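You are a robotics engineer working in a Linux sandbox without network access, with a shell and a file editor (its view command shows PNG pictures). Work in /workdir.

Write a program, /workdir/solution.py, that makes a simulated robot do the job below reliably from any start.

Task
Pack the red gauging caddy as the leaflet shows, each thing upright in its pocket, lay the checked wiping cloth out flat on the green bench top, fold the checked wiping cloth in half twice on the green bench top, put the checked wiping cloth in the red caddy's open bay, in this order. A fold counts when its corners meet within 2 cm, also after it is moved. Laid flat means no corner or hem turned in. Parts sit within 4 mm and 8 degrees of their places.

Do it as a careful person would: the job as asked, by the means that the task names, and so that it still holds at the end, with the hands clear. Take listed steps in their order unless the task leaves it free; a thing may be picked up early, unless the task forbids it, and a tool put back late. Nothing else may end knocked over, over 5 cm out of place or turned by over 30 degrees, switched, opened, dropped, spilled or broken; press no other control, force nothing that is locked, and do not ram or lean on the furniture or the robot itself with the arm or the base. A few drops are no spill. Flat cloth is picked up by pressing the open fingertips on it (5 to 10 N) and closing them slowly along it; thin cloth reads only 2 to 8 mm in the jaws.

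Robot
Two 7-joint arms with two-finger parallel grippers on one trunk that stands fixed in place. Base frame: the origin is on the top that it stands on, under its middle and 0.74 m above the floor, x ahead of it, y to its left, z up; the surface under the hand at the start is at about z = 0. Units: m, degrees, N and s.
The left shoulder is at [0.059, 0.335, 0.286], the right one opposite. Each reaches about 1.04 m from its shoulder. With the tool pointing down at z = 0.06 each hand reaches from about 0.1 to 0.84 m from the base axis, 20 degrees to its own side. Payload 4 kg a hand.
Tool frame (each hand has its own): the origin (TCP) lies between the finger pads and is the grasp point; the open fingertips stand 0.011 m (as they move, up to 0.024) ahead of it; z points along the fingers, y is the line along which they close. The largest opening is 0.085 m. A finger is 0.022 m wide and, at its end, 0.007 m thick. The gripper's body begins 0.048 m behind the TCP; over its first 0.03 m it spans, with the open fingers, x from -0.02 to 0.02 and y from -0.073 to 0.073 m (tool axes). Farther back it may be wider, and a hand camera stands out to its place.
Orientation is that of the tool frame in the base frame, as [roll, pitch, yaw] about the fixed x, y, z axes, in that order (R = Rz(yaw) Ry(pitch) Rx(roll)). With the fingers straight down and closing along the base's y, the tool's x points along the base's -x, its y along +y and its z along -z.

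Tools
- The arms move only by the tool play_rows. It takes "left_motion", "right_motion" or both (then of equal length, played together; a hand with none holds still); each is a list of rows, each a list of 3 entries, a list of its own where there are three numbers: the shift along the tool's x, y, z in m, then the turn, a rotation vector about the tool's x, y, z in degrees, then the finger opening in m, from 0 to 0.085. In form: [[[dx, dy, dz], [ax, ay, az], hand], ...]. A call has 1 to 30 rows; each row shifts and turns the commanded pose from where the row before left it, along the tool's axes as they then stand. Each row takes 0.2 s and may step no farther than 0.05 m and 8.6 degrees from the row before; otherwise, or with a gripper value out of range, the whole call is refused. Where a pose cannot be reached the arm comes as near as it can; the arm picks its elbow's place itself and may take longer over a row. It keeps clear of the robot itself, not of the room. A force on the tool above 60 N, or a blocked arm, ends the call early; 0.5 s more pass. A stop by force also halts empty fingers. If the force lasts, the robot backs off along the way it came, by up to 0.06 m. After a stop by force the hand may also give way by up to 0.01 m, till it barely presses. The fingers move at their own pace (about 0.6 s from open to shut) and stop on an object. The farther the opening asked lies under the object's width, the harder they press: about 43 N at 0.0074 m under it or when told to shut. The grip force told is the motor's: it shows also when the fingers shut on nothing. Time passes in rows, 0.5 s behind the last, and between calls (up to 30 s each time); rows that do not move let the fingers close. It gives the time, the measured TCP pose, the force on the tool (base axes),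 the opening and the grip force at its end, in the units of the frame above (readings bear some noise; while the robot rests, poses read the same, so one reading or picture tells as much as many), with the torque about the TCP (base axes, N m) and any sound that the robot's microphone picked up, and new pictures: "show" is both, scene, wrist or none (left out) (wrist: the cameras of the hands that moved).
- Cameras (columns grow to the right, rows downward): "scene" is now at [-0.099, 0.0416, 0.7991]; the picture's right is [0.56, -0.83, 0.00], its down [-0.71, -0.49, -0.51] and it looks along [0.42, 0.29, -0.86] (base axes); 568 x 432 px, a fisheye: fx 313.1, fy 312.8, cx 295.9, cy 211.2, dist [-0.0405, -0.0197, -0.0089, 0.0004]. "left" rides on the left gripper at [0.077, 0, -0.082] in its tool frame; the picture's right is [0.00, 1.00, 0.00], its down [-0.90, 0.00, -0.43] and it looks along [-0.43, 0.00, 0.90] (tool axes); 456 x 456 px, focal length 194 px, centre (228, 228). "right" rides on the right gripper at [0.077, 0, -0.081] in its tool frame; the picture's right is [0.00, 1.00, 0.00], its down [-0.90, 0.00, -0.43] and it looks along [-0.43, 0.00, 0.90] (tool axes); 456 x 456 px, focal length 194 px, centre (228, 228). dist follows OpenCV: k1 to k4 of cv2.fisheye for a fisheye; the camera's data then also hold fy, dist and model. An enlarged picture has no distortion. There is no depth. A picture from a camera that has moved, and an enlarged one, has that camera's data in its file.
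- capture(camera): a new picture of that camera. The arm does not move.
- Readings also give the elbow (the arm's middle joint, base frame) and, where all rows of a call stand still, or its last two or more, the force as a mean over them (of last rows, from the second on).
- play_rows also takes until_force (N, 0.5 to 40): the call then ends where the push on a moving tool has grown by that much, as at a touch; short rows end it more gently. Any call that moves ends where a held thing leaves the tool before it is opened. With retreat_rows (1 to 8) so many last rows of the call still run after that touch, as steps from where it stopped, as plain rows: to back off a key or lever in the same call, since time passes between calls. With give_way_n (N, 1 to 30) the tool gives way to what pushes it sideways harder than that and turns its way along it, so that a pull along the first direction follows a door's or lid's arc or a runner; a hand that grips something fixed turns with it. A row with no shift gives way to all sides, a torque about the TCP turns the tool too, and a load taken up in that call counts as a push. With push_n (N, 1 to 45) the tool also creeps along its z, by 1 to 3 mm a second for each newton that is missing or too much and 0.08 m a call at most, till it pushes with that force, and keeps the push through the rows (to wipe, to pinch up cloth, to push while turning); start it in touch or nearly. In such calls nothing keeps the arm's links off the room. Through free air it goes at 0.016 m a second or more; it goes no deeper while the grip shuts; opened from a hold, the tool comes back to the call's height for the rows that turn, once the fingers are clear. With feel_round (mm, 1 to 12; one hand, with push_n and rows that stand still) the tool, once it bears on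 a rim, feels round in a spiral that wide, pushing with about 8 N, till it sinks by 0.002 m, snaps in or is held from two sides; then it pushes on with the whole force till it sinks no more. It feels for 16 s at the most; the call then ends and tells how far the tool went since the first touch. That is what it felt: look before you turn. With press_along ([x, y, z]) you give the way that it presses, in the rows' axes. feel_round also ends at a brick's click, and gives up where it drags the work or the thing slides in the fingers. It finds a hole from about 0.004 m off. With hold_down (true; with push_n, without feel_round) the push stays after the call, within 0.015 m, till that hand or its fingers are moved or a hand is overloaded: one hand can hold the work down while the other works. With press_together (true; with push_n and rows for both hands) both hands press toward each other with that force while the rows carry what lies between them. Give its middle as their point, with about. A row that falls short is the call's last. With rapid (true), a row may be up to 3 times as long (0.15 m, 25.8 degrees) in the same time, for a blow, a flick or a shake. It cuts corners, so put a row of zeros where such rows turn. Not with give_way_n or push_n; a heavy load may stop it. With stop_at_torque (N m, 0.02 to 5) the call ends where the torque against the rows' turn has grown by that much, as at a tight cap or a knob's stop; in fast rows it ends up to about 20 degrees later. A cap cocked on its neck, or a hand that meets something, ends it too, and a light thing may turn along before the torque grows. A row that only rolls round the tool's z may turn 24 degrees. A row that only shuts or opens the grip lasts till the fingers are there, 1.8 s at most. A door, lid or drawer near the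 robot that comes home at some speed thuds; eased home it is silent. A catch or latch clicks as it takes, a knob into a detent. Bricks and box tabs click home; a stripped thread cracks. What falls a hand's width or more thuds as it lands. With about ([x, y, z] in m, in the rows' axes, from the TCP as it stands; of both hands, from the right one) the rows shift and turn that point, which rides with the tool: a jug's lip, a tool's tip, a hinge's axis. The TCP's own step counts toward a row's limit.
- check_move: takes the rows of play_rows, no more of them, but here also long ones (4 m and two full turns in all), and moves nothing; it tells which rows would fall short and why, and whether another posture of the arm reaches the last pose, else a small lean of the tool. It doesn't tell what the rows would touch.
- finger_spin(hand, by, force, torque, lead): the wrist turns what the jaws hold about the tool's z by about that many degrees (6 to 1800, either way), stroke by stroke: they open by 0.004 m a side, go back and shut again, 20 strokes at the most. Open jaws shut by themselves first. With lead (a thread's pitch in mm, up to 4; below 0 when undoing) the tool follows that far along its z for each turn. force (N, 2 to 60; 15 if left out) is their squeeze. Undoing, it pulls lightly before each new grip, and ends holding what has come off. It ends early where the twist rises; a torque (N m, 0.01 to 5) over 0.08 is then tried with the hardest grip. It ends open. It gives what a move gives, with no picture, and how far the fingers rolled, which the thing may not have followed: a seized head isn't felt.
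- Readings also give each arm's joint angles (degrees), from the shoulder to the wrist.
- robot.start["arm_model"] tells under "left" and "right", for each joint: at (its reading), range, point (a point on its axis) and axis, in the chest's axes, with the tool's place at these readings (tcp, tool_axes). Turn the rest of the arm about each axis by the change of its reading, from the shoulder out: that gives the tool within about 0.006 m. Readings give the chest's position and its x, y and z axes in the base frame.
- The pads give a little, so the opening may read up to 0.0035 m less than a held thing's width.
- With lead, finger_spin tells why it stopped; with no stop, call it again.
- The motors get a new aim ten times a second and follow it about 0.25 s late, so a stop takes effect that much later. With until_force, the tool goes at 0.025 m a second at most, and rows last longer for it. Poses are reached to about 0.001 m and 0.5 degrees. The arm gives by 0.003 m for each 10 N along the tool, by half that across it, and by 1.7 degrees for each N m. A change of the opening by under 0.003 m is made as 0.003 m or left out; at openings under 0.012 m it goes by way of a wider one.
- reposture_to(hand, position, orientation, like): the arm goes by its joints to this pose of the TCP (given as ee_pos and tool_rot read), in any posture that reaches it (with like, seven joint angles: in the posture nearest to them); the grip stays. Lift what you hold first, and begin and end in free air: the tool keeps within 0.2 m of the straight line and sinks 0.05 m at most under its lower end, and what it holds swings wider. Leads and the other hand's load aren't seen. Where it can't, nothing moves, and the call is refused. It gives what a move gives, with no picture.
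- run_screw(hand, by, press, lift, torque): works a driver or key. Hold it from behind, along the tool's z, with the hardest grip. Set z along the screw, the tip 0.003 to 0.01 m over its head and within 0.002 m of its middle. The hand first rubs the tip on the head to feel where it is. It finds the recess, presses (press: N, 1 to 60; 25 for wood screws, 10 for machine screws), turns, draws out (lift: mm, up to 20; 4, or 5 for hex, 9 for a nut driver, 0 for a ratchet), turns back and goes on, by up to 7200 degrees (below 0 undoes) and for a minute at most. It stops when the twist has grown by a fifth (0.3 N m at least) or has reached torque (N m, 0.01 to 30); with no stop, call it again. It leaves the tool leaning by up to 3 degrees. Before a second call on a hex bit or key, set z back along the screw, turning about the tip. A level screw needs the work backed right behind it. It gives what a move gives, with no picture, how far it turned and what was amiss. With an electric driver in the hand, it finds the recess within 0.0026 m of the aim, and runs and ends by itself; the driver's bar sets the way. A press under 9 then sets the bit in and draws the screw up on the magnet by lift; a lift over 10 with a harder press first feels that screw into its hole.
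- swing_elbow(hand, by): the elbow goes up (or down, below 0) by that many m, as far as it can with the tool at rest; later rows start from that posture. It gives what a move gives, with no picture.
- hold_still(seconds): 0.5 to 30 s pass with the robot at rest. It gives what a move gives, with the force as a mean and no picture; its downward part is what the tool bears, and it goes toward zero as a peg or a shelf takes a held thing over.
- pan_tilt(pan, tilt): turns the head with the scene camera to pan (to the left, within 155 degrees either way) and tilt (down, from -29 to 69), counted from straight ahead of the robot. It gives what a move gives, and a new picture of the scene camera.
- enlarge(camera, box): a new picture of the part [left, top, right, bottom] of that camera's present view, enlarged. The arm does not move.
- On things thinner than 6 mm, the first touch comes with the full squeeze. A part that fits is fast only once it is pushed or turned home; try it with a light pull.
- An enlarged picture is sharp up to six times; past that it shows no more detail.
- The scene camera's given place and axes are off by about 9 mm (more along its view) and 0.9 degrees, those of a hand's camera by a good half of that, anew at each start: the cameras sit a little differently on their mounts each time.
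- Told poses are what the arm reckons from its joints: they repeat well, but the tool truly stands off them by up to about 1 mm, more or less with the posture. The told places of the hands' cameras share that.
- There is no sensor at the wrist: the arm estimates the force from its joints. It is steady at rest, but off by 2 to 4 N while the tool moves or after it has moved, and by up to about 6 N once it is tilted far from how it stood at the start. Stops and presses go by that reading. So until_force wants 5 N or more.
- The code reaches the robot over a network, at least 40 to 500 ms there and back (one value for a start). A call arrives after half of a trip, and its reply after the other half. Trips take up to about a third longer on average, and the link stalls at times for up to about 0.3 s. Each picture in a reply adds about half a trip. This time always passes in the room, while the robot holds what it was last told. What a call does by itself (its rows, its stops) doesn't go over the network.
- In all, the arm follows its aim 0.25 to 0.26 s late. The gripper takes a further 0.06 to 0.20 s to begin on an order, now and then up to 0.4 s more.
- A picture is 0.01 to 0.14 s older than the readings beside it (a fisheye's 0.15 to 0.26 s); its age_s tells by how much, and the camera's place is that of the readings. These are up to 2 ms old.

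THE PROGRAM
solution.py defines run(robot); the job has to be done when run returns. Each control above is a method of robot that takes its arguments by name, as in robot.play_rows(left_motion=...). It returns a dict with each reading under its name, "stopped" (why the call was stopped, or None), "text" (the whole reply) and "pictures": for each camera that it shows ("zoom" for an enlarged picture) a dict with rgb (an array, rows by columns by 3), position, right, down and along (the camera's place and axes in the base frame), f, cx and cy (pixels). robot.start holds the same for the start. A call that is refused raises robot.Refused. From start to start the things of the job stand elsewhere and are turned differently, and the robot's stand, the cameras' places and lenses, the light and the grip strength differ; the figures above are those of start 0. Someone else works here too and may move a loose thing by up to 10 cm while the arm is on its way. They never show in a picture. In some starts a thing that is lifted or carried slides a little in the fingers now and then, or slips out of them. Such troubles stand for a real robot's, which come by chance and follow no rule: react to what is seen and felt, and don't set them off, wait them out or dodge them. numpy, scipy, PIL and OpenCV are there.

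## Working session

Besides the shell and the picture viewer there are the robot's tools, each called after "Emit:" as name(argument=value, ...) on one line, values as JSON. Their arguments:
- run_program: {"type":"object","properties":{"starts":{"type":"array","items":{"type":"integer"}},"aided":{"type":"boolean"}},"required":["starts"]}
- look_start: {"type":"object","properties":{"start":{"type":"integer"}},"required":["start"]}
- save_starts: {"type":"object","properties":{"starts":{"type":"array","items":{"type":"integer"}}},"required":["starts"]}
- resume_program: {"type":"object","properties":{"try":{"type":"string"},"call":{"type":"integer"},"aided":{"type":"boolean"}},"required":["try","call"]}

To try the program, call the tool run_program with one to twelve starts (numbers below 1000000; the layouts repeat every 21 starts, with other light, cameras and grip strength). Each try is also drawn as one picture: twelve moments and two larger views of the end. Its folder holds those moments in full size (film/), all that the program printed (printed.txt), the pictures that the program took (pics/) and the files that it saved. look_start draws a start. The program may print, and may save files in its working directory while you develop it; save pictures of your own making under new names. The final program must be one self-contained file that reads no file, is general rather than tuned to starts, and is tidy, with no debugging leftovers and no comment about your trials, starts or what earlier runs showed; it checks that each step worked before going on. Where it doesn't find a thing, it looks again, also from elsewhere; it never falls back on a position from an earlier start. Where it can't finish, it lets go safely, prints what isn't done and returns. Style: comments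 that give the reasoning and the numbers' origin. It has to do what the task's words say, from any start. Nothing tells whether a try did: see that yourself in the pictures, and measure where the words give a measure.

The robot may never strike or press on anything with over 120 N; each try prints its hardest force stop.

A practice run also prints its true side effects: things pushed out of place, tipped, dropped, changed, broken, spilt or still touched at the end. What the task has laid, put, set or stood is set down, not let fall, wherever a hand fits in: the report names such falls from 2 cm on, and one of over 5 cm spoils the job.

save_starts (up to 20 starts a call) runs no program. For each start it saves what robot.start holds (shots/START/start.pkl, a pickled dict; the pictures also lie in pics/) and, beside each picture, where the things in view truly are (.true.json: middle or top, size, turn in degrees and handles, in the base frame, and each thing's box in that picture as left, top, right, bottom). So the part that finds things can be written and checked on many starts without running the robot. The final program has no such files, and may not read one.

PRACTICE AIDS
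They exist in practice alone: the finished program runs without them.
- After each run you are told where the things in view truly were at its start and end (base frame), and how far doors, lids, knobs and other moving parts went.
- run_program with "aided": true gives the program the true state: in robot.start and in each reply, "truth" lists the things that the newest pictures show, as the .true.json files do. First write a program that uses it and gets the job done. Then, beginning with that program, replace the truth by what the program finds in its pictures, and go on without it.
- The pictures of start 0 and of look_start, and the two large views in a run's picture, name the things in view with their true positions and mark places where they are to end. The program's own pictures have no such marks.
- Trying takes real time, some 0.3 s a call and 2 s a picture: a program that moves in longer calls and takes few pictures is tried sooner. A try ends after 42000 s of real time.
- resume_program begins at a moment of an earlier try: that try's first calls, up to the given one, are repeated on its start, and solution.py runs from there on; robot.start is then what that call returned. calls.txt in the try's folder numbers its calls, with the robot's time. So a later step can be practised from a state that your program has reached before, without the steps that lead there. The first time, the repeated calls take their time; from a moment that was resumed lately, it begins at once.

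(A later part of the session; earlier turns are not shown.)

```bash
cd /workdir && cat src/p2*.py
```

```text
# ---------------------------------------------------------------- the rigid things

def rings(*profile):
    """Points on a turned body, from pairs of radius and height."""
    return np.array([towards(a) * r + UP * z for r, z in profile for a in range(0, 360, 15)])


def block(size, rounding=0.0):
    """Points on a box that stands on the origin, with rounded edges."""
    signs = np.array(list(itertools.product((-1, 1), repeat=3)))
    core = signs * (np.array(size) / 2 - rounding) + UP * size[2] / 2
    ball = [unit(v) for v in itertools.product((-1, 0, 1), repeat=3) if any(v)]
    return np.unique((core[:, None] + rounding * np.array(ball)).reshape(-1, 3), axis=0)


@dataclass(frozen=True, eq=False)
class Kind:
    """One sort of thing; the sizes are measured from close pictures."""
    name: str
    tiers: tuple       # radius and top of the cylinders that enclose it, from the foot up
    painted: np.ndarray  # points on the part that has the tell-tale colour
    colour: tuple      # its hue, the span allowed round it, and its least strength
    banded: bool       # whether a label or band may cut that colour in two
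    grips: tuple       # heights for the fingertips and the widths there, best first
    round: bool = True
    fallen = False

    @property
    def height(self):
        return self.tiers[-1][1]

    @property
    def upright(self):
        return self

    @property
    def body(self):
        """Points all over the thing."""
        if not self.round:
            return self.painted
        return rings(*[(radius, z) for radius, top in self.tiers for z in np.linspace(0, top, 4)])[::3]

    def laid(self, points):
        return points


class Fallen:
    """A kind that lies on its side, with its top along its place's x. The place is
    under the point where the jaws take it, a little above its centre of mass."""
    fallen, round = True, False

    def __init__(self, upright, spin):
        self.upright, self.name, self.colour, self.banded = upright, upright.name, upright.colour, upright.banded
        self.turn = tilted(towards(0) * 90) @ yawed(spin)
        _, across, level = (upright.body @ self.turn.T).max(0)
        self.foot, self.height = np.array([-0.55 * upright.height, 0, level]), 2 * level
        self.body, self.painted = self.laid(upright.body), self.laid(upright.painted)
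        # The fingertips reach 0.014 under its axis, where the bench lets them.
        self.grips = ((max(0.002, level - 0.014), 2 * (upright.tiers[0][0] if upright.round else across)),)

    def laid(self, points):
        """Points of the standing thing, where they are when it lies."""
        return points @ self.turn.T + self.foot


BOTTLE = Kind("dip bottle", ((0.023, 0.076), (0.014, 0.095)),
              rings((0.01375, 0.079), (0.01375, 0.094), (0.013, 0.095)), (184, 30, 0.28), False,
              ((0.042, 0.045), (0.052, 0.045), (0.080, 0.0275)))
TAPE = Kind("dip tape", ((0.031, 0.064),), block((0.024, 0.060, 0.064), 0.004), (35, 20, 0.36), False,
            ((0.036, 0.024), (0.036, 0.060)), round=False)
GREEN_TUB = Kind("water paste tub", ((0.0195, 0.052),),
                 rings((0.018, 0), (0.019, 0.001), (0.0195, 0.051), (0.0185, 0.052)), (104, 22, 0.33), True,
                 ((0.034, 0.039),))
PINK_TUB = Kind("fuel paste tub", ((0.0165, 0.058),),
                rings((0.015, 0), (0.016, 0.001), (0.0165, 0.057), (0.0155, 0.058)), (-70, 22, 0.24), True,
                ((0.036, 0.033),))
WEIGHT = Kind("dip weight", ((0.011, 0.088),),
              rings((0.010, 0), (0.011, 0.001), (0.011, 0.072), (0.0045, 0.088)), (42, 26, 0.25), True,
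              ((0.048, 0.022), (0.060, 0.022)))
TORCH = Kind("safety torch", ((0.0135, 0.07), (0.016, 0.096)),
             rings((0.0125, 0), (0.0133, 0.001), (0.016, 0.076), (0.016, 0.096)), (2, 19, 0.27), True,
             ((0.070, 0.032),))
THERMOMETER = Kind("cased thermometer", ((0.007, 0.12), (0.009, 0.136)),
                   rings((0.009, 0.121), (0.009, 0.134), (0.0075, 0.136)), None, False,
                   ((0.108, 0.018),))
FALLEN = {kind: [Fallen(kind, spin) for spin in ((0,) if kind.round else (0, 90))]
          for kind in (BOTTLE, TAPE, GREEN_TUB, PINK_TUB, WEIGHT, TORCH, THERMOMETER)}
# On both faces of the tape is a black hub, nearer to its top than to its foot.
HUB_RADIUS, HUB_HEIGHT = 0.0165, 0.037
# The thermometer starts in a black holder that is screwed to the bench.
HOLDER_RADIUS, HOLDER_HEIGHT, HOLDER_FLOOR = 0.0225, 0.05, 0.004

# The caddy's own x runs across it and its y from the pockets to the open bay.
CADDY_SIZE = (0.202, 0.344, 0.038)
BAY_FLOOR, POCKET_FLOOR, BLOCK_TOP = 0.004, 0.008, 0.035
BLOCK_MIDDLE = np.array([0.0, -0.097, BLOCK_TOP])
BAY_MIDDLE = np.array([0.0, 0.071, 0.0])
# The leaflet's steps in their order: what goes where, and the pocket's width.
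POCKETS = [(BOTTLE, (0.068, -0.134), 0.0467), (BOTTLE, (0.006, -0.134), 0.0467),
           (TAPE, (-0.072, -0.130), 0.0248), (GREEN_TUB, (0.070, -0.060), 0.0386),
           (PINK_TUB, (0.018, -0.060), 0.0326), (WEIGHT, (-0.028, -0.054), 0.0224),
           (TORCH, (-0.070, -0.058), 0.0274), (THERMOMETER, (-0.031, -0.098), 0.0144)]
SLOT_LENGTH = 0.0607
# The leaflet is an A3 sheet on an easel; it faces its own +y and leans back.
LEAFLET_HALF, LEAFLET_SIDE = 0.21, ((0.0965, 0.0), (-0.0375, 0.265), (-0.0965, 0.0))
LEAFLET = np.array([[x, y, z] for x in (-LEAFLET_HALF, LEAFLET_HALF) for y, z in LEAFLET_SIDE])


@dataclass
class Bench:
    """The bench top: u runs along it away from the robot, v across it to the
    left, where its edge is free. Both count from the base frame's origin."""
    yaw: float
    near: float
    far: float
    wall: float
    edge: float
    sighted: tuple = ()

    def note_edge(self, edge):
        """Add a near measurement of the free edge. Glare can spoil one, so the median counts."""
        if edge is not None:
            self.sighted += (edge,)
            self.edge = float(np.median(self.sighted))

    @property
    def u(self):
        return towards(self.yaw)

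    @property
    def v(self):
        return towards(self.yaw + 90)

    def at(self, u, v, z=0.0):
        return self.u * u + self.v * v + UP * z

    def corners(self, inset=0.0):
        return np.array([self.at(u, v) for u in (self.near + inset, self.far - inset)
                         for v in (self.wall + inset, self.edge - inset)])


def find_bench(picture):
    """The rectangle round the green that lies about the robot."""
    view = TopView(picture, np.array([0.35, 0.3, 0.0]), 1.0, 0.004)
    parts = view.blobs(view.opened(view.bench(), 0.03), 0.01)
    if not parts:
        return None
    # Arms and things cut the top into pieces; green farther off is something else.
    whole = parts[0]
    for part in parts[1:]:
        if np.linalg.norm(part[:, None] - whole[None], axis=2).min() * view.cell < 0.3:
            whole = np.vstack([whole, part])
    box = view.points(cv2.boxPoints(cv2.minAreaRect(whole)))
    side = max(box[1] - box[0], box[2] - box[1], key=length)
    side = unit(side) * np.sign(side @ box.mean(0))
    along, across = box @ side, box @ left_of(side)
    return Bench(bearing(side), along.min(), along.max(), across.min(), across.max())


def patch(xs, ys, z, count=8):
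    """A grid of points on a level rectangle."""
    return np.array([[x, y, z] for x in np.linspace(*xs, count) for y in np.linspace(*ys, count)])


def find_caddy(view):
    """The caddy from its red bay and the dark block of pockets beside it."""
    red = view.coloured(-32, 20, 0.35)
    dark = view.seen & ~red & ~view.bench() & (view.light < -0.35)
    marks = [(red, patch((-0.09, 0.09), (-0.015, 0.16), 0.02)),
             (dark, patch((-0.092, 0.092), (-0.163, -0.031), BLOCK_TOP))]
    starts = [Place(view.points(bay.mean(0)) - yawed(yaw) @ BAY_MIDDLE, yaw)
              for bay in view.blobs(view.opened(red, 0.03), 0.006)[:3] for yaw in range(0, 360, 30)]
    place, score = fit_marks(view, marks, starts)
    return place if score > 0.6 else None


def find_leaflet(view, bench):
    """The leaflet from the edges of its paper against the bench top. Behind it
    is a wall of the same shade, so the rest of its outline tells nothing."""
    paper = (view.seen & view.silhouette(bench.corners(0.02)) & (view.green < 0.06)
             & (view.light > -0.25) & (np.hypot(view.green, view.warm) < 0.16))
    paper = view.opened(view.closed(view.opened(paper, 0.008), 0.02), 0.04)
    rim = view.grown(paper, 0.012) & view.grown(view.bench() & ~paper, 0.012)
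    near, far = LEAFLET[:3], LEAFLET[3:]
    edges = [np.linspace(near[0], far[0], 36)]
    for foot, top, back in (near, far):
        edges += [np.linspace(foot, (foot + top) / 2, 12), np.linspace(foot, back, 12)]
    # Any corner of the paper may be a corner of the sheet's foot.
    starts = [Place(corner - yawed(bench.yaw + turn) @ foot, bench.yaw + turn)
              for blob in view.blobs(paper, 0.02)
              for corner in view.points(cv2.approxPolyDP(blob, 0.012 / view.cell, True)[:, 0])
              for foot in (near[0], far[0]) for turn in range(-40, 41, 8)]
    place, score = fit_marks(view, [(rim, np.vstack(edges))], starts)
    return place if score > 0.3 else None


def hub_agreement(view, kind, place):
    """How much darker the tape's face is just inside its hub than just outside, 0 to 1."""
    faces = [[place.world(kind.laid(np.roll(rings((HUB_RADIUS + step, x)), 1, 1) + UP * HUB_HEIGHT))
              for step in (-0.002, 0.002)] for x in (-0.012, 0.012)]
    within, around = min(faces, key=lambda face: length(face[0].mean(0) - view.eye))
    dark = view.warm < 0.2
    return max(0.0, view.read(dark, within).mean() - view.read(dark, around).mean())


def stem_agreement(view, kind, place):
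    """For a fallen thing that is known by its cap: how much more the rest of it
    stands out from the bench, just inside its outline, than the bench beside it."""
    radius, top = kind.upright.tiers[0]
    axis = place.world(kind.laid(np.outer(np.linspace(0.05, 0.75, 12) * top, UP)))
    aside = unit(np.cross(axis[-1] - axis[0], axis[0] - view.eye))

    def oddness(offsets):
        points = axis[:, None] + np.outer(np.concatenate([offsets, -offsets]), aside)
        light, warm, green = (view.read(layer, points) for layer in (view.light, view.warm, view.green))
        return np.clip(np.maximum(-light / 0.7, np.hypot(green - BENCH_GREEN, warm - BENCH_WARM) / 0.12), 0, 1).mean()

    return oddness(radius * np.array([0.3, 0.6, 0.8, 0.95])) - oddness(radius + np.array([0.001, 0.003, 0.006]))


def sightings(view, kind, foot=0.0, hidden_below=0.0):
    """All places where something of this kind seems to be, with its foot at that
    height, each with its overlap, best first."""
    white = (view.light > 0.08) & (np.hypot(view.green, view.warm) < 0.09) | (view.rgb.min(-1) > 248)
    white = view.opened(view.seen & white, 0.012)
    if kind.colour is None:
        mask = white
    else:
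        # The caddy's red blurs into other hues at its edges.
        mask = view.coloured(*kind.colour) & ~view.grown(view.opened(view.coloured(-32, 12, 0.4), 0.002), 0.004)
        mask = view.closed(mask, 0.004) if kind.banded else view.opened(mask, 0.002)

    def joined(pairs, gap):
        return [hull(np.vstack([one, other])) for one, other in pairs
                if np.linalg.norm(one[:, None] - other[None], axis=2).min() * view.cell < gap]

    blobs = [hull(blob) for blob in view.blobs(mask, 0.00006)[:12]]
    if kind.banded:
        blobs += joined(itertools.combinations(blobs[:6], 2), 0.07)
    if kind.upright is TORCH:
        # Its lens may glare so that the thin rim round it is lost.
        blobs += joined(itertools.product(blobs, view.blobs(white, 0.0003)[:20]), 0.008)
    points = kind.painted.copy()
    points[:, 2] = np.maximum(points[:, 2], hidden_below - foot)
    middle = (points.min(0) + points.max(0)) / 2
    found = []
    for blob in blobs:
        ray = view.points((blob.min(0) + blob.max(0)) / 2) - view.eye
        at = flat(view.eye + ray * (foot + middle[2] - view.eye[2]) / ray[2]) + UP * foot

        def starts(yaws):
            return [Place(at - yawed(yaw) @ flat(middle), yaw) for yaw in yaws]

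        if kind.fallen and kind.upright in (BOTTLE, THERMOMETER):
            start = max(starts(range(0, 360, 2)), key=lambda place: stem_agreement(view, kind, place))
            place, share = fit_outline(view, blob, points, start, False, 0.0007)
            fits = [(place, share * np.clip(stem_agreement(view, kind, start) / 0.3, 0, 1))]
        else:
            yaws = (0,) if kind.round else range(0, 360 if kind.fallen else 180, 45)
            fits = [fit_outline(view, blob, points, start, not kind.round, 0.0007) for start in starts(yaws)]
        if kind.upright is TAPE:
            fits = [(place, share + 0.1 * hub_agreement(view, kind, place)) for place, share in fits]
        found.append(max(fits, key=lambda fit: fit[1]))
    return sorted(found, key=lambda fit: -fit[1])


# ---------------------------------------------------------------- the pockets as a gauge

def caddy_edges(filled, with_rim):
    """Points on the edges of the pockets from `filled` on, and on the block's
    border; their normals toward the lighter or redder side; which are border."""
    rows = []

    def rectangle(middle, size, border, sides):
        for side in sides:
            normal = towards(side)
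            reach, half = abs(normal[:2]) @ size / 2, abs(normal[1::-1]) @ size / 2 - 0.004
            for shift in np.arange(-half, half, 0.004):
                rows.append((flat(middle) + normal * reach + left_of(normal) * shift, normal, border))

    for kind, middle, width in POCKETS[filled:]:
        if kind.round:
            for angle in np.linspace(0, 360, int(width * 1200), endpoint=False):
                rows.append((flat(middle) + towards(angle) * width / 2, towards(angle), False))
        else:
            rectangle(middle, (width, SLOT_LENGTH), False, (0, 90, 180, 270))
    if with_rim:
        rectangle(BLOCK_MIDDLE, (0.194, 0.142), True, (0, 90, 180, 270))
    points, normals, border = map(np.array, zip(*rows))
    return points + UP * BLOCK_TOP, normals, border


def edge_layers(rgb):
    """What rises across a pocket's edge (lightness) and the border (redness)."""
    logs = np.log(rgb + 5)
    return logs.mean(-1), (logs[..., 0] - logs[..., 1]) / 2


def search_edges(picture, caddy, edges, span):
    """The place within `span` and 6 degrees where most edges rise as they should,
    and the share that do."""
    points, normals, border = edges
    view = TopView(picture, caddy.world(BLOCK_MIDDLE), 0.14 + span, 0.001, BLOCK_TOP)
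    slopes = []
    for layer in edge_layers(view.rgb):
        slope = np.array([ndimage.gaussian_filter(layer, 1.5, order) for order in ((0, 1), (1, 0))])
        slopes.append(slope / np.hypot(np.hypot(*slope), 0.03) * view.seen)
    reach, best = int(span / view.cell), (caddy, -np.inf)
    for turn in np.arange(-6, 6.1, 1.5):
        place = caddy.moved([0, 0, turn])
        corners = np.round(view.cells(place.world(points))).astype(int) - reach
        total = sum(np.tensordot(normal[:2], slopes[int(b)][:, y:y + 2 * reach + 1, x:x + 2 * reach + 1], 1)
                    for (x, y), normal, b in zip(corners, normals @ yawed(place.yaw).T, border))
        y, x = np.unravel_index(total.argmax(), total.shape)
        if total.max() > best[1]:
            best = (place.moved(np.array([x - reach, y - reach]) * view.cell), total.max())
    return best[0], best[1] / len(points)


def snap_edges(picture, caddy, edges, reach):
    """The pixels where the edges truly lie, and which of them were found."""
    points, normals, border = edges
    steps = np.arange(-reach - 0.001, reach + 0.001, 0.0002)
    pixels = picture.pixel(caddy.world(points[:, None] + normals[:, None] * steps[:, None]))
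    light, red = (ndimage.map_coordinates(layer, [pixels[..., 1], pixels[..., 0]], order=1, cval=np.nan)
                  for layer in edge_layers(picture.rgb))
    rise = ndimage.gaussian_filter1d(np.where(border[:, None], red, light), 2, order=1)[:, 5:-5]
    peak = np.nan_to_num(rise).argmax(1)
    found = (np.nan_to_num(rise).max(1) > 0.01) & (peak > 0) & (peak < rise.shape[1] - 1)
    # From the bay's side the block's flank shows, as dark as its top.
    found &= ~(border & (normals[:, 1] > 0.5) & (caddy.local(picture.eye)[1] > points[:, 1]))
    return pixels[np.arange(len(peak)), peak + 5][found], found


def edge_errors(picture, caddy, edges, snapped):
    """How far each found edge lies beside the model's, in units of its scatter."""
    pixels, found = snapped
    off = caddy.local(picture.on_level(pixels, BLOCK_TOP)) - edges[0][found]
    return (off * edges[1][found]).sum(1) / (0.0018 * (picture.eye[2] - BLOCK_TOP))


def softened(errors):
    """Errors whose squares grow only slowly for a wrong edge."""
    return np.sign(errors) * np.sqrt(np.log1p(errors ** 2))


def locate_caddy(picture, guess, filled, span):
    """The caddy's place in one picture, and the share of its edges that agree."""
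    edges = caddy_edges(filled, True)
    caddy, _ = search_edges(picture, guess, edges, span)
    for reach in (0.003, 0.0015):
        snapped = snap_edges(picture, caddy, edges, reach)
        if snapped[1].sum() < 20:
            return guess, 0.0
        fit = least_squares(lambda x: softened(edge_errors(picture, caddy.moved(x), edges, snapped)),
                            np.zeros(3), x_scale=[1, 1, 500])
        caddy = caddy.moved(fit.x)
    return caddy, (abs(fit.fun) < 1.3).sum() / len(edges[0])


def calibrate(pictures, guess, mount_scatter, caddy_known=False):
    """A camera's mount error, the caddy's place and the share of edges that agree,
    from pictures of the empty pockets. Seen with the hand turned different ways,
    the mount's error turns along while the caddy stays."""
    edges, rimmed = caddy_edges(0, False), caddy_edges(0, True)

    def search(picture, depth):
        picture.correct(np.concatenate([picture.carrier.T @ picture.data["along"] * depth, np.zeros(3)]))
        return search_edges(picture, guess, rimmed, 0.05)

    # An error along the view changes the scale, which a plain search cannot bridge.
    depth = max(np.arange(-0.018, 0.019, 0.006), key=lambda d: search(pictures[0], d)[1])
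    places = [search(picture, depth)[0] for picture in pictures]
    # The unknowns count in units of their scatter. Each picture has a small error
    # of its own, since the tool stands up to 1 mm off its told pose.
    scatter = np.concatenate([[1e-5, 1e-5, 1e-3] if caddy_known else [0.05, 0.05, 10], mount_scatter]
                             + [[0.0006] * 3 + [0.0015] * 3] * len(pictures))

    def errors(scaled, snaps, soften):
        unknown = scaled * scatter
        parts = [scaled]
        for picture, snapped, own in zip(pictures, snaps, unknown[9:].reshape(-1, 6)):
            picture.correct(unknown[3:9] + own)
            parts.append(soften(edge_errors(picture, guess.moved(unknown[:3]), edges, snapped)) / 2)
        return np.concatenate(parts)

    scaled = np.zeros(len(scatter))
    for reach, soften in ((0.003, np.asarray), (0.003, softened), (0.0015, softened)):
        snaps = [snap_edges(picture, place, edges, reach) for picture, place in zip(pictures, places)]
        scaled = least_squares(errors, scaled, args=(snaps, soften), max_nfev=15).x
        agreeing = (abs(errors(scaled, snaps, np.asarray)[len(scaled):]) < 1).sum()
        places = [guess.moved((scaled * scatter)[:3])] * len(pictures)
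    return (scaled * scatter)[3:9], places[0], agreeing / len(edges[0]) / len(pictures)
```

```bash
cd /workdir && sed -n 1,400p src/p3.py
```

```text
# ---------------------------------------------------------------- what stands where

# The hand's camera and the middle of its free view, in the tool's axes: the palm
# hides what lies more than 36 degrees from the tool's z.
CAMERA_AT, CAMERA_AIM = np.array([0.077, 0.0, -0.082]), unit([-0.25, 0.0, 1.0])
# The head's pole: its foot and its bracket, as seen from the hands' cameras.
POLE_AXIS = np.array([-0.02, 0.0, 0.0])
POLE_FOOT, POLE_BRACKET = (0.05, 0.05), (0.078, 0.028, 0.135)


def hand_balls(opening):
    """Balls (x, y, z, radius) in the tool's axes that outline the hand."""
    tip, inner = fingertip(opening), opening / 2
    knuckle = 0.03 + 0.365 * opening
    balls = [(0, 0, -0.07, 0.024), (0, 0, -0.105, 0.04), (0.05, 0, -0.11, 0.025), (0.085, 0, -0.092, 0.03)]
    balls += [(0, 0, -back, 0.048) for back in (0.14, 0.18, 0.22, 0.265, 0.31)]
    for side in (-1, 1):
        for back, thick in ((0, 0.008), (0.012, 0.014), (0.024, 0.014), (0.036, 0.016)):
            balls += [(x, side * y, tip - back, 0) for x in (-0.011, 0, 0.011) for y in (inner, inner + thick)]
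        for back in (0.05, 0.065, 0.08):
            balls += [(x, side * knuckle, tip - back, 0.012) for x in (-0.004, 0.004)]
            balls += [(x, side * knuckle / 2, tip - back - 0.005, 0.012) for x in (-0.008, 0.008)]
    return np.array(balls)


def crowding(hand, point):
    """How far the straight arm to a point comes within 0.15 of the head's pole."""
    start, line = flat(SHOULDER[hand]), flat(point - SHOULDER[hand])
    nearest = start + line * np.clip((POLE_AXIS - start) @ line / (line @ line), 0, 1)
    return max(0.0, 0.15 - length(nearest - POLE_AXIS))


def outside(*gaps):
    """The distance to a box-like body, from the gaps to it along its axes."""
    gaps = np.array(gaps)
    return np.linalg.norm(np.maximum(gaps, 0), axis=0) + np.minimum(gaps.max(0), 0)


def cylinder_gap(points, at, radius, top):
    return outside(np.linalg.norm((points - at)[..., :2], axis=-1) - radius, points[..., 2] - at[2] - top)


def box_gap(points, place, half_x, half_y, top):
    x, y, z = np.moveaxis(place.local(points), -1, 0)
    return outside(abs(x) - half_x, abs(y) - half_y, z - top)


@dataclass(eq=False)
class Thing:
    kind: Kind
    place: Place
    packed: bool = False

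    def gap(self, points):
        if not self.kind.round:
            return box_gap(points, self.place, *abs(self.kind.body).max(0))
        return np.min([cylinder_gap(points, self.place.at, *tier) for tier in self.kind.tiers], 0)


class Room:
    """What the robot has found so far, and how near a hand would come to it."""

    def __init__(self, bench, caddy, leaflet):
        self.bench, self.caddy, self.leaflet = bench, caddy, leaflet
        self.holder = None
        self.things = []

    def move_caddy(self, caddy):
        for thing in self.things:
            if thing.packed:
                thing.place = Place(caddy.world(self.caddy.local(thing.place.at)), caddy.yaw)
        self.caddy = caddy

    def leaflet_gap(self, points):
        x, y, z = np.moveaxis(self.leaflet.local(points), -1, 0)
        (front, _), (ridge, top), (back, _) = LEAFLET_SIDE
        normal = unit([top, front - ridge])
        side = np.max([(y - front) * normal[0] + z * normal[1], back - y, z - top], 0)
        return outside(abs(x) - LEAFLET_HALF, side)

    def gaps(self, points, but=None, caddy=True):
        """Each point's distance to the nearest thing other than `but`."""
        origin = Place(np.zeros(3))
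        gaps = [points[..., 2], points @ self.bench.v - self.bench.wall, self.leaflet_gap(points),
                cylinder_gap(points, origin.at, *POLE_FOOT), box_gap(points, origin, *POLE_BRACKET),
                cylinder_gap(points, POLE_AXIS, 0.03, 0.8)]
        gaps += [cylinder_gap(points, flat(SHOULDER[hand]), 0.052, 0.35) for hand in HANDS]
        gaps += [thing.gap(points) for thing in self.things if thing is not but]
        if caddy:
            gaps.append(box_gap(points, self.caddy, CADDY_SIZE[0] / 2, CADDY_SIZE[1] / 2, CADDY_SIZE[2]))
        if self.holder is not None:
            gaps.append(cylinder_gap(points, self.holder, HOLDER_RADIUS, HOLDER_HEIGHT))
        return np.min(gaps, 0)

    def clearance(self, points, rots, balls, low=False, **options):
        """The least gap of these balls, for each of the tool's poses. With `low` the
        fingertips and the load are meant to be down at the bench top."""
        middles = np.asarray(points)[:, None] + balls[:, :3] @ np.swapaxes(rots, 1, 2)
        if low:
            middles[..., 2] = np.maximum(middles[..., 2], 0.012)
        return (self.gaps(middles, **options) - balls[:, 3]).min(1)

    def route(self, hand, start, goal, balls, but=None):
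        """A way from one pose to another: up, round the arm's base in an arc, and
        down. The arc is raised, or bent in or out, and the hand is turned early or
        late, by as little as a clearance of 0.02 asks."""
        (point, rot), (end, end_rot) = start, goal
        (heading, lean), (end_heading, end_lean) = heading_and_lean(rot), heading_and_lean(end_rot)
        first, last = flat(point - SHOULDER[hand]), flat(end - SHOULDER[hand])
        turns = wrist_turn(hand, point, heading), wrist_turn(hand, end, end_heading)
        share = np.linspace(0, 1, 3 + int(max(length(last - first) / 0.03, abs(turns[1] - turns[0]) / 20)))
        angles = bearing(first) + wrap(bearing(last) - bearing(first)) * share
        radii = np.interp(share, (0, 1), (length(first), length(last)))
        slope = np.interp(share, (0, 1), (point[2], end[2]))
        rots = {pace: np.array([attitude(angle + np.interp(part, (0, 1), turns), lean + (end_lean - lean) * part)
                                for angle, part in zip(angles, np.interp(share, pace, (0, 1)))])
                for pace in ((0, 1), (0, 0.6), (0.4, 1))}
        ends = self.clearance([point, end], np.array([rot, end_rot]), balls, but=but)
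        wanted, best = min(0.02, ends.min() - 0.002), (-np.inf, None)
        heights = np.arange(min(point[2], end[2], 0.55), 0.56, 0.025)
        options = itertools.product(heights, (0, 0.05, -0.05, 0.1, -0.1), rots)
        for height, bend, pace in sorted(options, key=lambda o: o[0] + abs(o[1]) + 0.02 * (o[2] != (0, 1))):
            points = flat(SHOULDER[hand]) + towards(angles).T * (radii + bend * np.sin(np.pi * share))[:, None]
            points[:, 2] = np.maximum(height, slope)
            gap = self.clearance(points, rots[pace], balls, but=but).min()
            wrists = np.linalg.norm(points - rots[pace][:, :, 2] * WRIST_TO_TCP - SHOULDER[hand], axis=1)
            gap -= max(0, WRIST_RANGE[0] - 0.01 - wrists.min(), wrists.max() - WRIST_RANGE[1] - 0.015)
            if gap > best[0]:
                best = (gap, list(zip(points, rots[pace])))
            if gap >= wanted:
                break
        return [(at, turned, None) for at, turned in best[1][:-1:2] + [best[1][-1], goal]]


class Worker:
    """The robot in its room: travelling, parking and finding the rigid things."""

    def __init__(self, rig):
        self.rig = rig
        self.room = None
        self.thermometer_spot = None  # where it was stood up, if it has fallen

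    def travel(self, hand, point, rot, opening=None):
        """Take the empty hand to a pose, clear of everything. Where the arm falls
        short, it starts once more from its parking place, untwisted."""
        rig = self.rig
        opening = rig.asked[hand] if opening is None else opening
        for again in (False, True):
            for _ in range(2):
                way = self.room.route(hand, rig.pose(hand), (point, rot), hand_balls(opening))
                stop = rig.move(hand, [(at, turned, opening) for at, turned, _ in way])
                if LEFT_THE_TOOL not in (stop or ""):
                    break
            if stop or again or rig.is_at(hand, point, 0.012):
                break
            # On that way the tool may sink by 0.05, and the leaflet is 0.265 high.
            rig.rise(hand, 0.36)
            if rig.pose(hand)[0][2] > 0.32:
                rig.untwist(hand, *self.parking(hand))
        return rig.is_at(hand, point, 0.012)

    def parking(self, hand):
        """Out of the other arm's way and out of the scene camera's view of the things:
        the left hand beyond the bench's edge, the right one high along the wall."""
        angle, radius, height, lean = (15, 0.45, 0.36, 0) if hand == "left" else (0, 0.7, 0.72, 75)
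        outward = towards(self.room.bench.yaw + angle)
        return (flat(SHOULDER[hand]) + outward * radius + UP * height,
                attitude(bearing(-outward), -outward * lean))

    def is_parked(self, hand):
        return self.rig.is_at(hand, self.parking(hand)[0], 0.02)

    def park(self, hand):
        point, rot = self.parking(hand)
        if (self.is_parked(hand) or self.travel(hand, point, rot)) and self.rig.is_twisted(hand):
            self.rig.untwist(hand, point, rot)

    def viewpoint(self, hand, target, distance, turn=180):
        """The pose from which the hand's camera sees a point, that far off."""
        heading, lean = bearing(target - SHOULDER[hand]) + turn, NO_LEAN
        for _ in range(4):
            rot = attitude(heading, lean)
            point = target - rot @ (CAMERA_AT + CAMERA_AIM * distance)
            if in_reach(hand, point, rot):
                break
            lean = lean_to_reach(hand, point) * 1.1
        return point, rot

    def find_furniture(self, wide):
        """The bench, the caddy and the leaflet in a picture of the scene camera."""
        bench = find_bench(wide)
        if bench is None:
            return None
        view = TopView(wide, bench.corners().mean(0), 0.8, 0.0025)
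        caddy, leaflet = find_caddy(view), find_leaflet(view, bench)
        return Room(bench, caddy, leaflet) if caddy and leaflet else None

    def get_bearings(self):
        """Clear the view, find the furniture, and calibrate all three cameras."""
        rig = self.rig
        bench = find_bench(rig.picture("scene", rig.last["pictures"]["scene"]))
        if bench is None:
            bench = find_bench(self.turn_head(20))
        if bench is None:
            raise GiveUp("the green bench top was not found")
        # Nothing else is known yet, so the hands pass well above the leaflet's 0.265.
        self.room = Room(bench, None, None)
        for hand in HANDS:
            rig.rise(hand, 0.34)
            rig.move(hand, [(*self.parking(hand), OPEN)])
        for pan in (20, 45, 0, 70):
            wide = self.turn_head(pan)
            self.room = self.find_furniture(wide)
            if self.room:
                break
        else:
            raise GiveUp("the caddy or the leaflet was not found")
        block_corners = self.room.caddy.world(BLOCK_MIDDLE + patch((-0.13, 0.13), (-0.11, 0.11), 0, 2))
        close = rig.look_closely("scene", wide, block_corners)
        for hand in ("right", "left"):
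            self.park(OTHER[hand])
            self.calibrate_hand(hand)
        # Scatter of the scene camera's mount, as the robot's data sheet gives it.
        rig.mount["scene"], _, _ = calibrate([close], self.room.caddy, [0.006, 0.006] + [0.012] * 4, True)
        wide.correct(rig.mount["scene"])
        better = self.find_furniture(wide)
        if better:
            self.room.bench, self.room.leaflet = better.bench, better.leaflet

    def turn_head(self, pan):
        self.rig.last = self.rig.robot.pan_tilt(pan=pan, tilt=69)
        return self.rig.look("scene")

    def calibrate_hand(self, hand):
        """Two near views from opposite sides fix the camera's offset; a farther
        one parts its shift from its tilt."""
        rig, room = self.rig, self.room
        for extra in (0, 30):
            pictures = []
            for turn, distance in ((255, 0.245), (165, 0.34), (75, 0.245)):
                middle = room.caddy.world(BLOCK_MIDDLE)
                self.travel(hand, *self.viewpoint(hand, middle, distance, turn + extra), OPEN)
                around = room.caddy.world(BLOCK_MIDDLE + patch((-0.11, 0.11), (-0.085, 0.085), 0, 2))
                pictures.append(rig.look_closely(hand, rig.look(hand), around))
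            error, caddy, agreeing = calibrate(pictures, room.caddy, [0.004, 0.004, 0.008, 0.008, 0.008, 0.008])
            if agreeing > 0.6:
                # The scene camera saw the leaflet with much the same error as the caddy.
                room.leaflet = room.leaflet.moved((caddy.at - room.caddy.at)[:2])
                rig.mount[hand], room.caddy = error, caddy
                return
        raise GiveUp("the caddy's pockets were not found")

    def spot(self, view, kind):
        """Where things of this kind seem to be on the bench, and how well each fits."""
        room, in_holder = self.room, kind is THERMOMETER and self.thermometer_spot is None
        for place, share in sightings(view, kind, HOLDER_FLOOR * in_holder):
            free = min(room.leaflet_gap(place.at + UP * 0.02),
                       box_gap(place.at, room.caddy, CADDY_SIZE[0] / 2, CADDY_SIZE[1] / 2, 1.0))
            if in_holder:
                # Other things are white too; only this one rises from a black holder.
                holder = place.world(rings((0.017, 0.02), (0.017, HOLDER_HEIGHT - HOLDER_FLOOR)))
                share *= ((view.read(view.light, holder) < -0.5).mean() > 0.6
                          and view.read(view.bench(), place.world(rings((0.04, 0.02)))).mean() > 0.15)
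            elif kind is THERMOMETER:
                share *= length(place.at - self.thermometer_spot) < 0.02
            if free > 0:
                yield place, share

    def observe(self, view, least):
        """Bring the loose things up to date from a view. One whose place shows bare
        bench is forgotten, and where two kinds claim a patch the better fit has it."""
        room, bare = self.room, view.bench()
        room.things = [thing for thing in room.things if thing.packed or view.read(
            bare, thing.place.world(thing.kind.painted * [0.6, 0.6, 0.95])).mean() < 0.85]
        standing = [thing.kind for thing in room.things if not (thing.packed or thing.kind.fallen)]
        found = [(share, kind, place) for kind in dict.fromkeys(self.missing() + standing)
                 for place, share in self.spot(view, kind) if share > least]
        claimed = []
        for _, kind, place in sorted(found, key=lambda sighting: -sighting[0]):
            outline = hull(view.cells(place.world(kind.painted)))
            if any(overlap(outline, other) > 0.25 for other in claimed):
                continue
            claimed.append(outline)
            near = [thing for thing in room.things if length(flat(thing.place.at - place.at)) < 0.025]
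            if not near and kind in self.missing():
                room.things.append(Thing(kind, place))
            elif near and near[0].kind is kind:
                near[0].place = place
            else:
                continue
            if kind is THERMOMETER and self.thermometer_spot is None:
                room.holder = flat(place.at)

    def missing(self):
        kinds = [kind for kind, _, _ in POCKETS]
        for thing in self.room.things:
            kinds.remove(thing.kind.upright)
        return kinds

    def patches(self):
        """The middles of the bench's parts, from the caddy's near side on."""
        bench = self.room.bench
        return [bench.at(self.room.caddy.at @ bench.u + shift, np.interp(share, (0, 1), (bench.wall, bench.edge)))
                for shift in (-0.25, 0.1, -0.55, 0.45) for share in (0.7, 0.3)]

    def scene_views(self):
        for hand in HANDS:
            self.park(hand)
        wide = self.rig.look("scene")
        for centre in self.patches():
            close = self.rig.look_closely("scene", wide, centre + patch((-0.17, 0.17), (-0.17, 0.17), 0.04, 2))
            yield TopView(close, centre, 0.32, 0.001)

    def hand_views(self):
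        for centre, hand in itertools.product(self.patches()[:4], HANDS):
            if length(flat(centre - SHOULDER[hand])) > 0.25:
                self.park(OTHER[hand])
                self.travel(hand, *self.viewpoint(hand, centre, 0.42), OPEN)
                yield TopView(self.rig.look(hand), centre, 0.35, 0.001)

    def strays(self, view, kind):
        """Where something of this kind seems to stand or lie, apart from the known things."""
        known = np.any([view.silhouette(thing.place.world(thing.kind.body)) for thing in self.room.things]
                       + [~view.seen], 0)
        return [(share, Thing(rest, place)) for rest in [kind] + FALLEN[kind] for place, share in self.spot(view, rest)
                if view.read(known, place.world(rest.painted), 1.0).mean() < 0.5]

    def look_at(self, point, distance, side):
        """A close view of a point from above, and a little from that side or the opposite one."""
        options = []
        for hand, turn in itertools.product(HANDS, range(60, 301, 30)):
            back = -towards(bearing(point - SHOULDER[hand]) + turn)
            at, rot = self.viewpoint(hand, point + back * 0.04, distance, turn)
            gap = self.room.clearance([at], np.array([rot]), hand_balls(OPEN))[0]
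            merit = (min(gap, 0.02) + 0.01 * abs(back @ side) - 0.02 * rot[2, 2] - 0.1 * crowding(hand, at)
                     - 0.00002 * abs(turn - 180) + 0.002 * (not self.is_parked(hand)))
            options.append((merit, hand, at, rot))
        for _, hand, at, rot in sorted(options, key=lambda option: -option[0])[:4]:
            self.park(OTHER[hand])
            if self.travel(hand, at, rot, OPEN):
                break
        close = self.rig.look_closely(hand, self.rig.look(hand), point + rings((0.3 * distance, 0), (0.03, 0.13)))
        return TopView(close, point, 0.2, 0.0005)

    def examine(self, kind, point):
        """Find a thing near a point and tell how it rests; from afar a lying thing can
        look like a standing one. The second view is from its thinner side."""
        side = NO_LEAN
        for distance, least in ((0.36, 0.45), (0.26, 0.6)):
            found = [stray for stray in self.strays(self.look_at(point, distance, side), kind) if stray[0] > least]
            if not found:
                return False
            thing = max(found, key=lambda stray: stray[0])[1]
            point = flat(thing.place.at)
            side = towards(thing.place.yaw + 90 * np.ptp(thing.kind.body, axis=0)[:2].argmin())
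        self.room.things.append(thing)
        return True

    def search(self, views):
        """Examine the likeliest patches of each missing thing's colour."""
        for kind in self.missing():
            hints = sorted((hint for view in views for hint in self.strays(view, kind)), key=lambda hint: -hint[0])
            tried = []
            for share, hint in hints:
                if share > 0.3 and len(tried) < 3 and all(length(hint.place.at - at) > 0.06 for at in tried):
                    tried.append(hint.place.at)
                    if self.examine(kind, flat(hint.place.at)):
                        break

    def survey(self, first=False):
        """Find all loose things afresh: by the scene camera, and what it misses by the
        hands' cameras. Later on, whatever is not where it was may have fallen over."""
        room = self.room
        before, room.things = room.things, [thing for thing in room.things if thing.packed]
        for source, least in ((self.scene_views, 0.72), (self.hand_views, 0.62)):
            if self.missing():
                views = []
                for view in source():
                    views.append(view)
                    self.observe(view, least)
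                    if not self.missing():
                        break
                if not first:
                    room.things = [thing for thing in room.things if any(
                        old.kind is thing.kind and length(old.place.at - thing.place.at) < 0.01 for old in before)]
                    self.search(views)
                    before = before + room.things


# ---------------------------------------------------------------- packing

CARRY_HEIGHT = 0.11  # of a carried thing's foot: over all but the thermometer
SQUEEZE = 0.008      # asked under a thing's width: the jaws' full 43 N
TILTS = (0, 15, -15, 28, -28, 40, -40)


@dataclass
class Grip:
```

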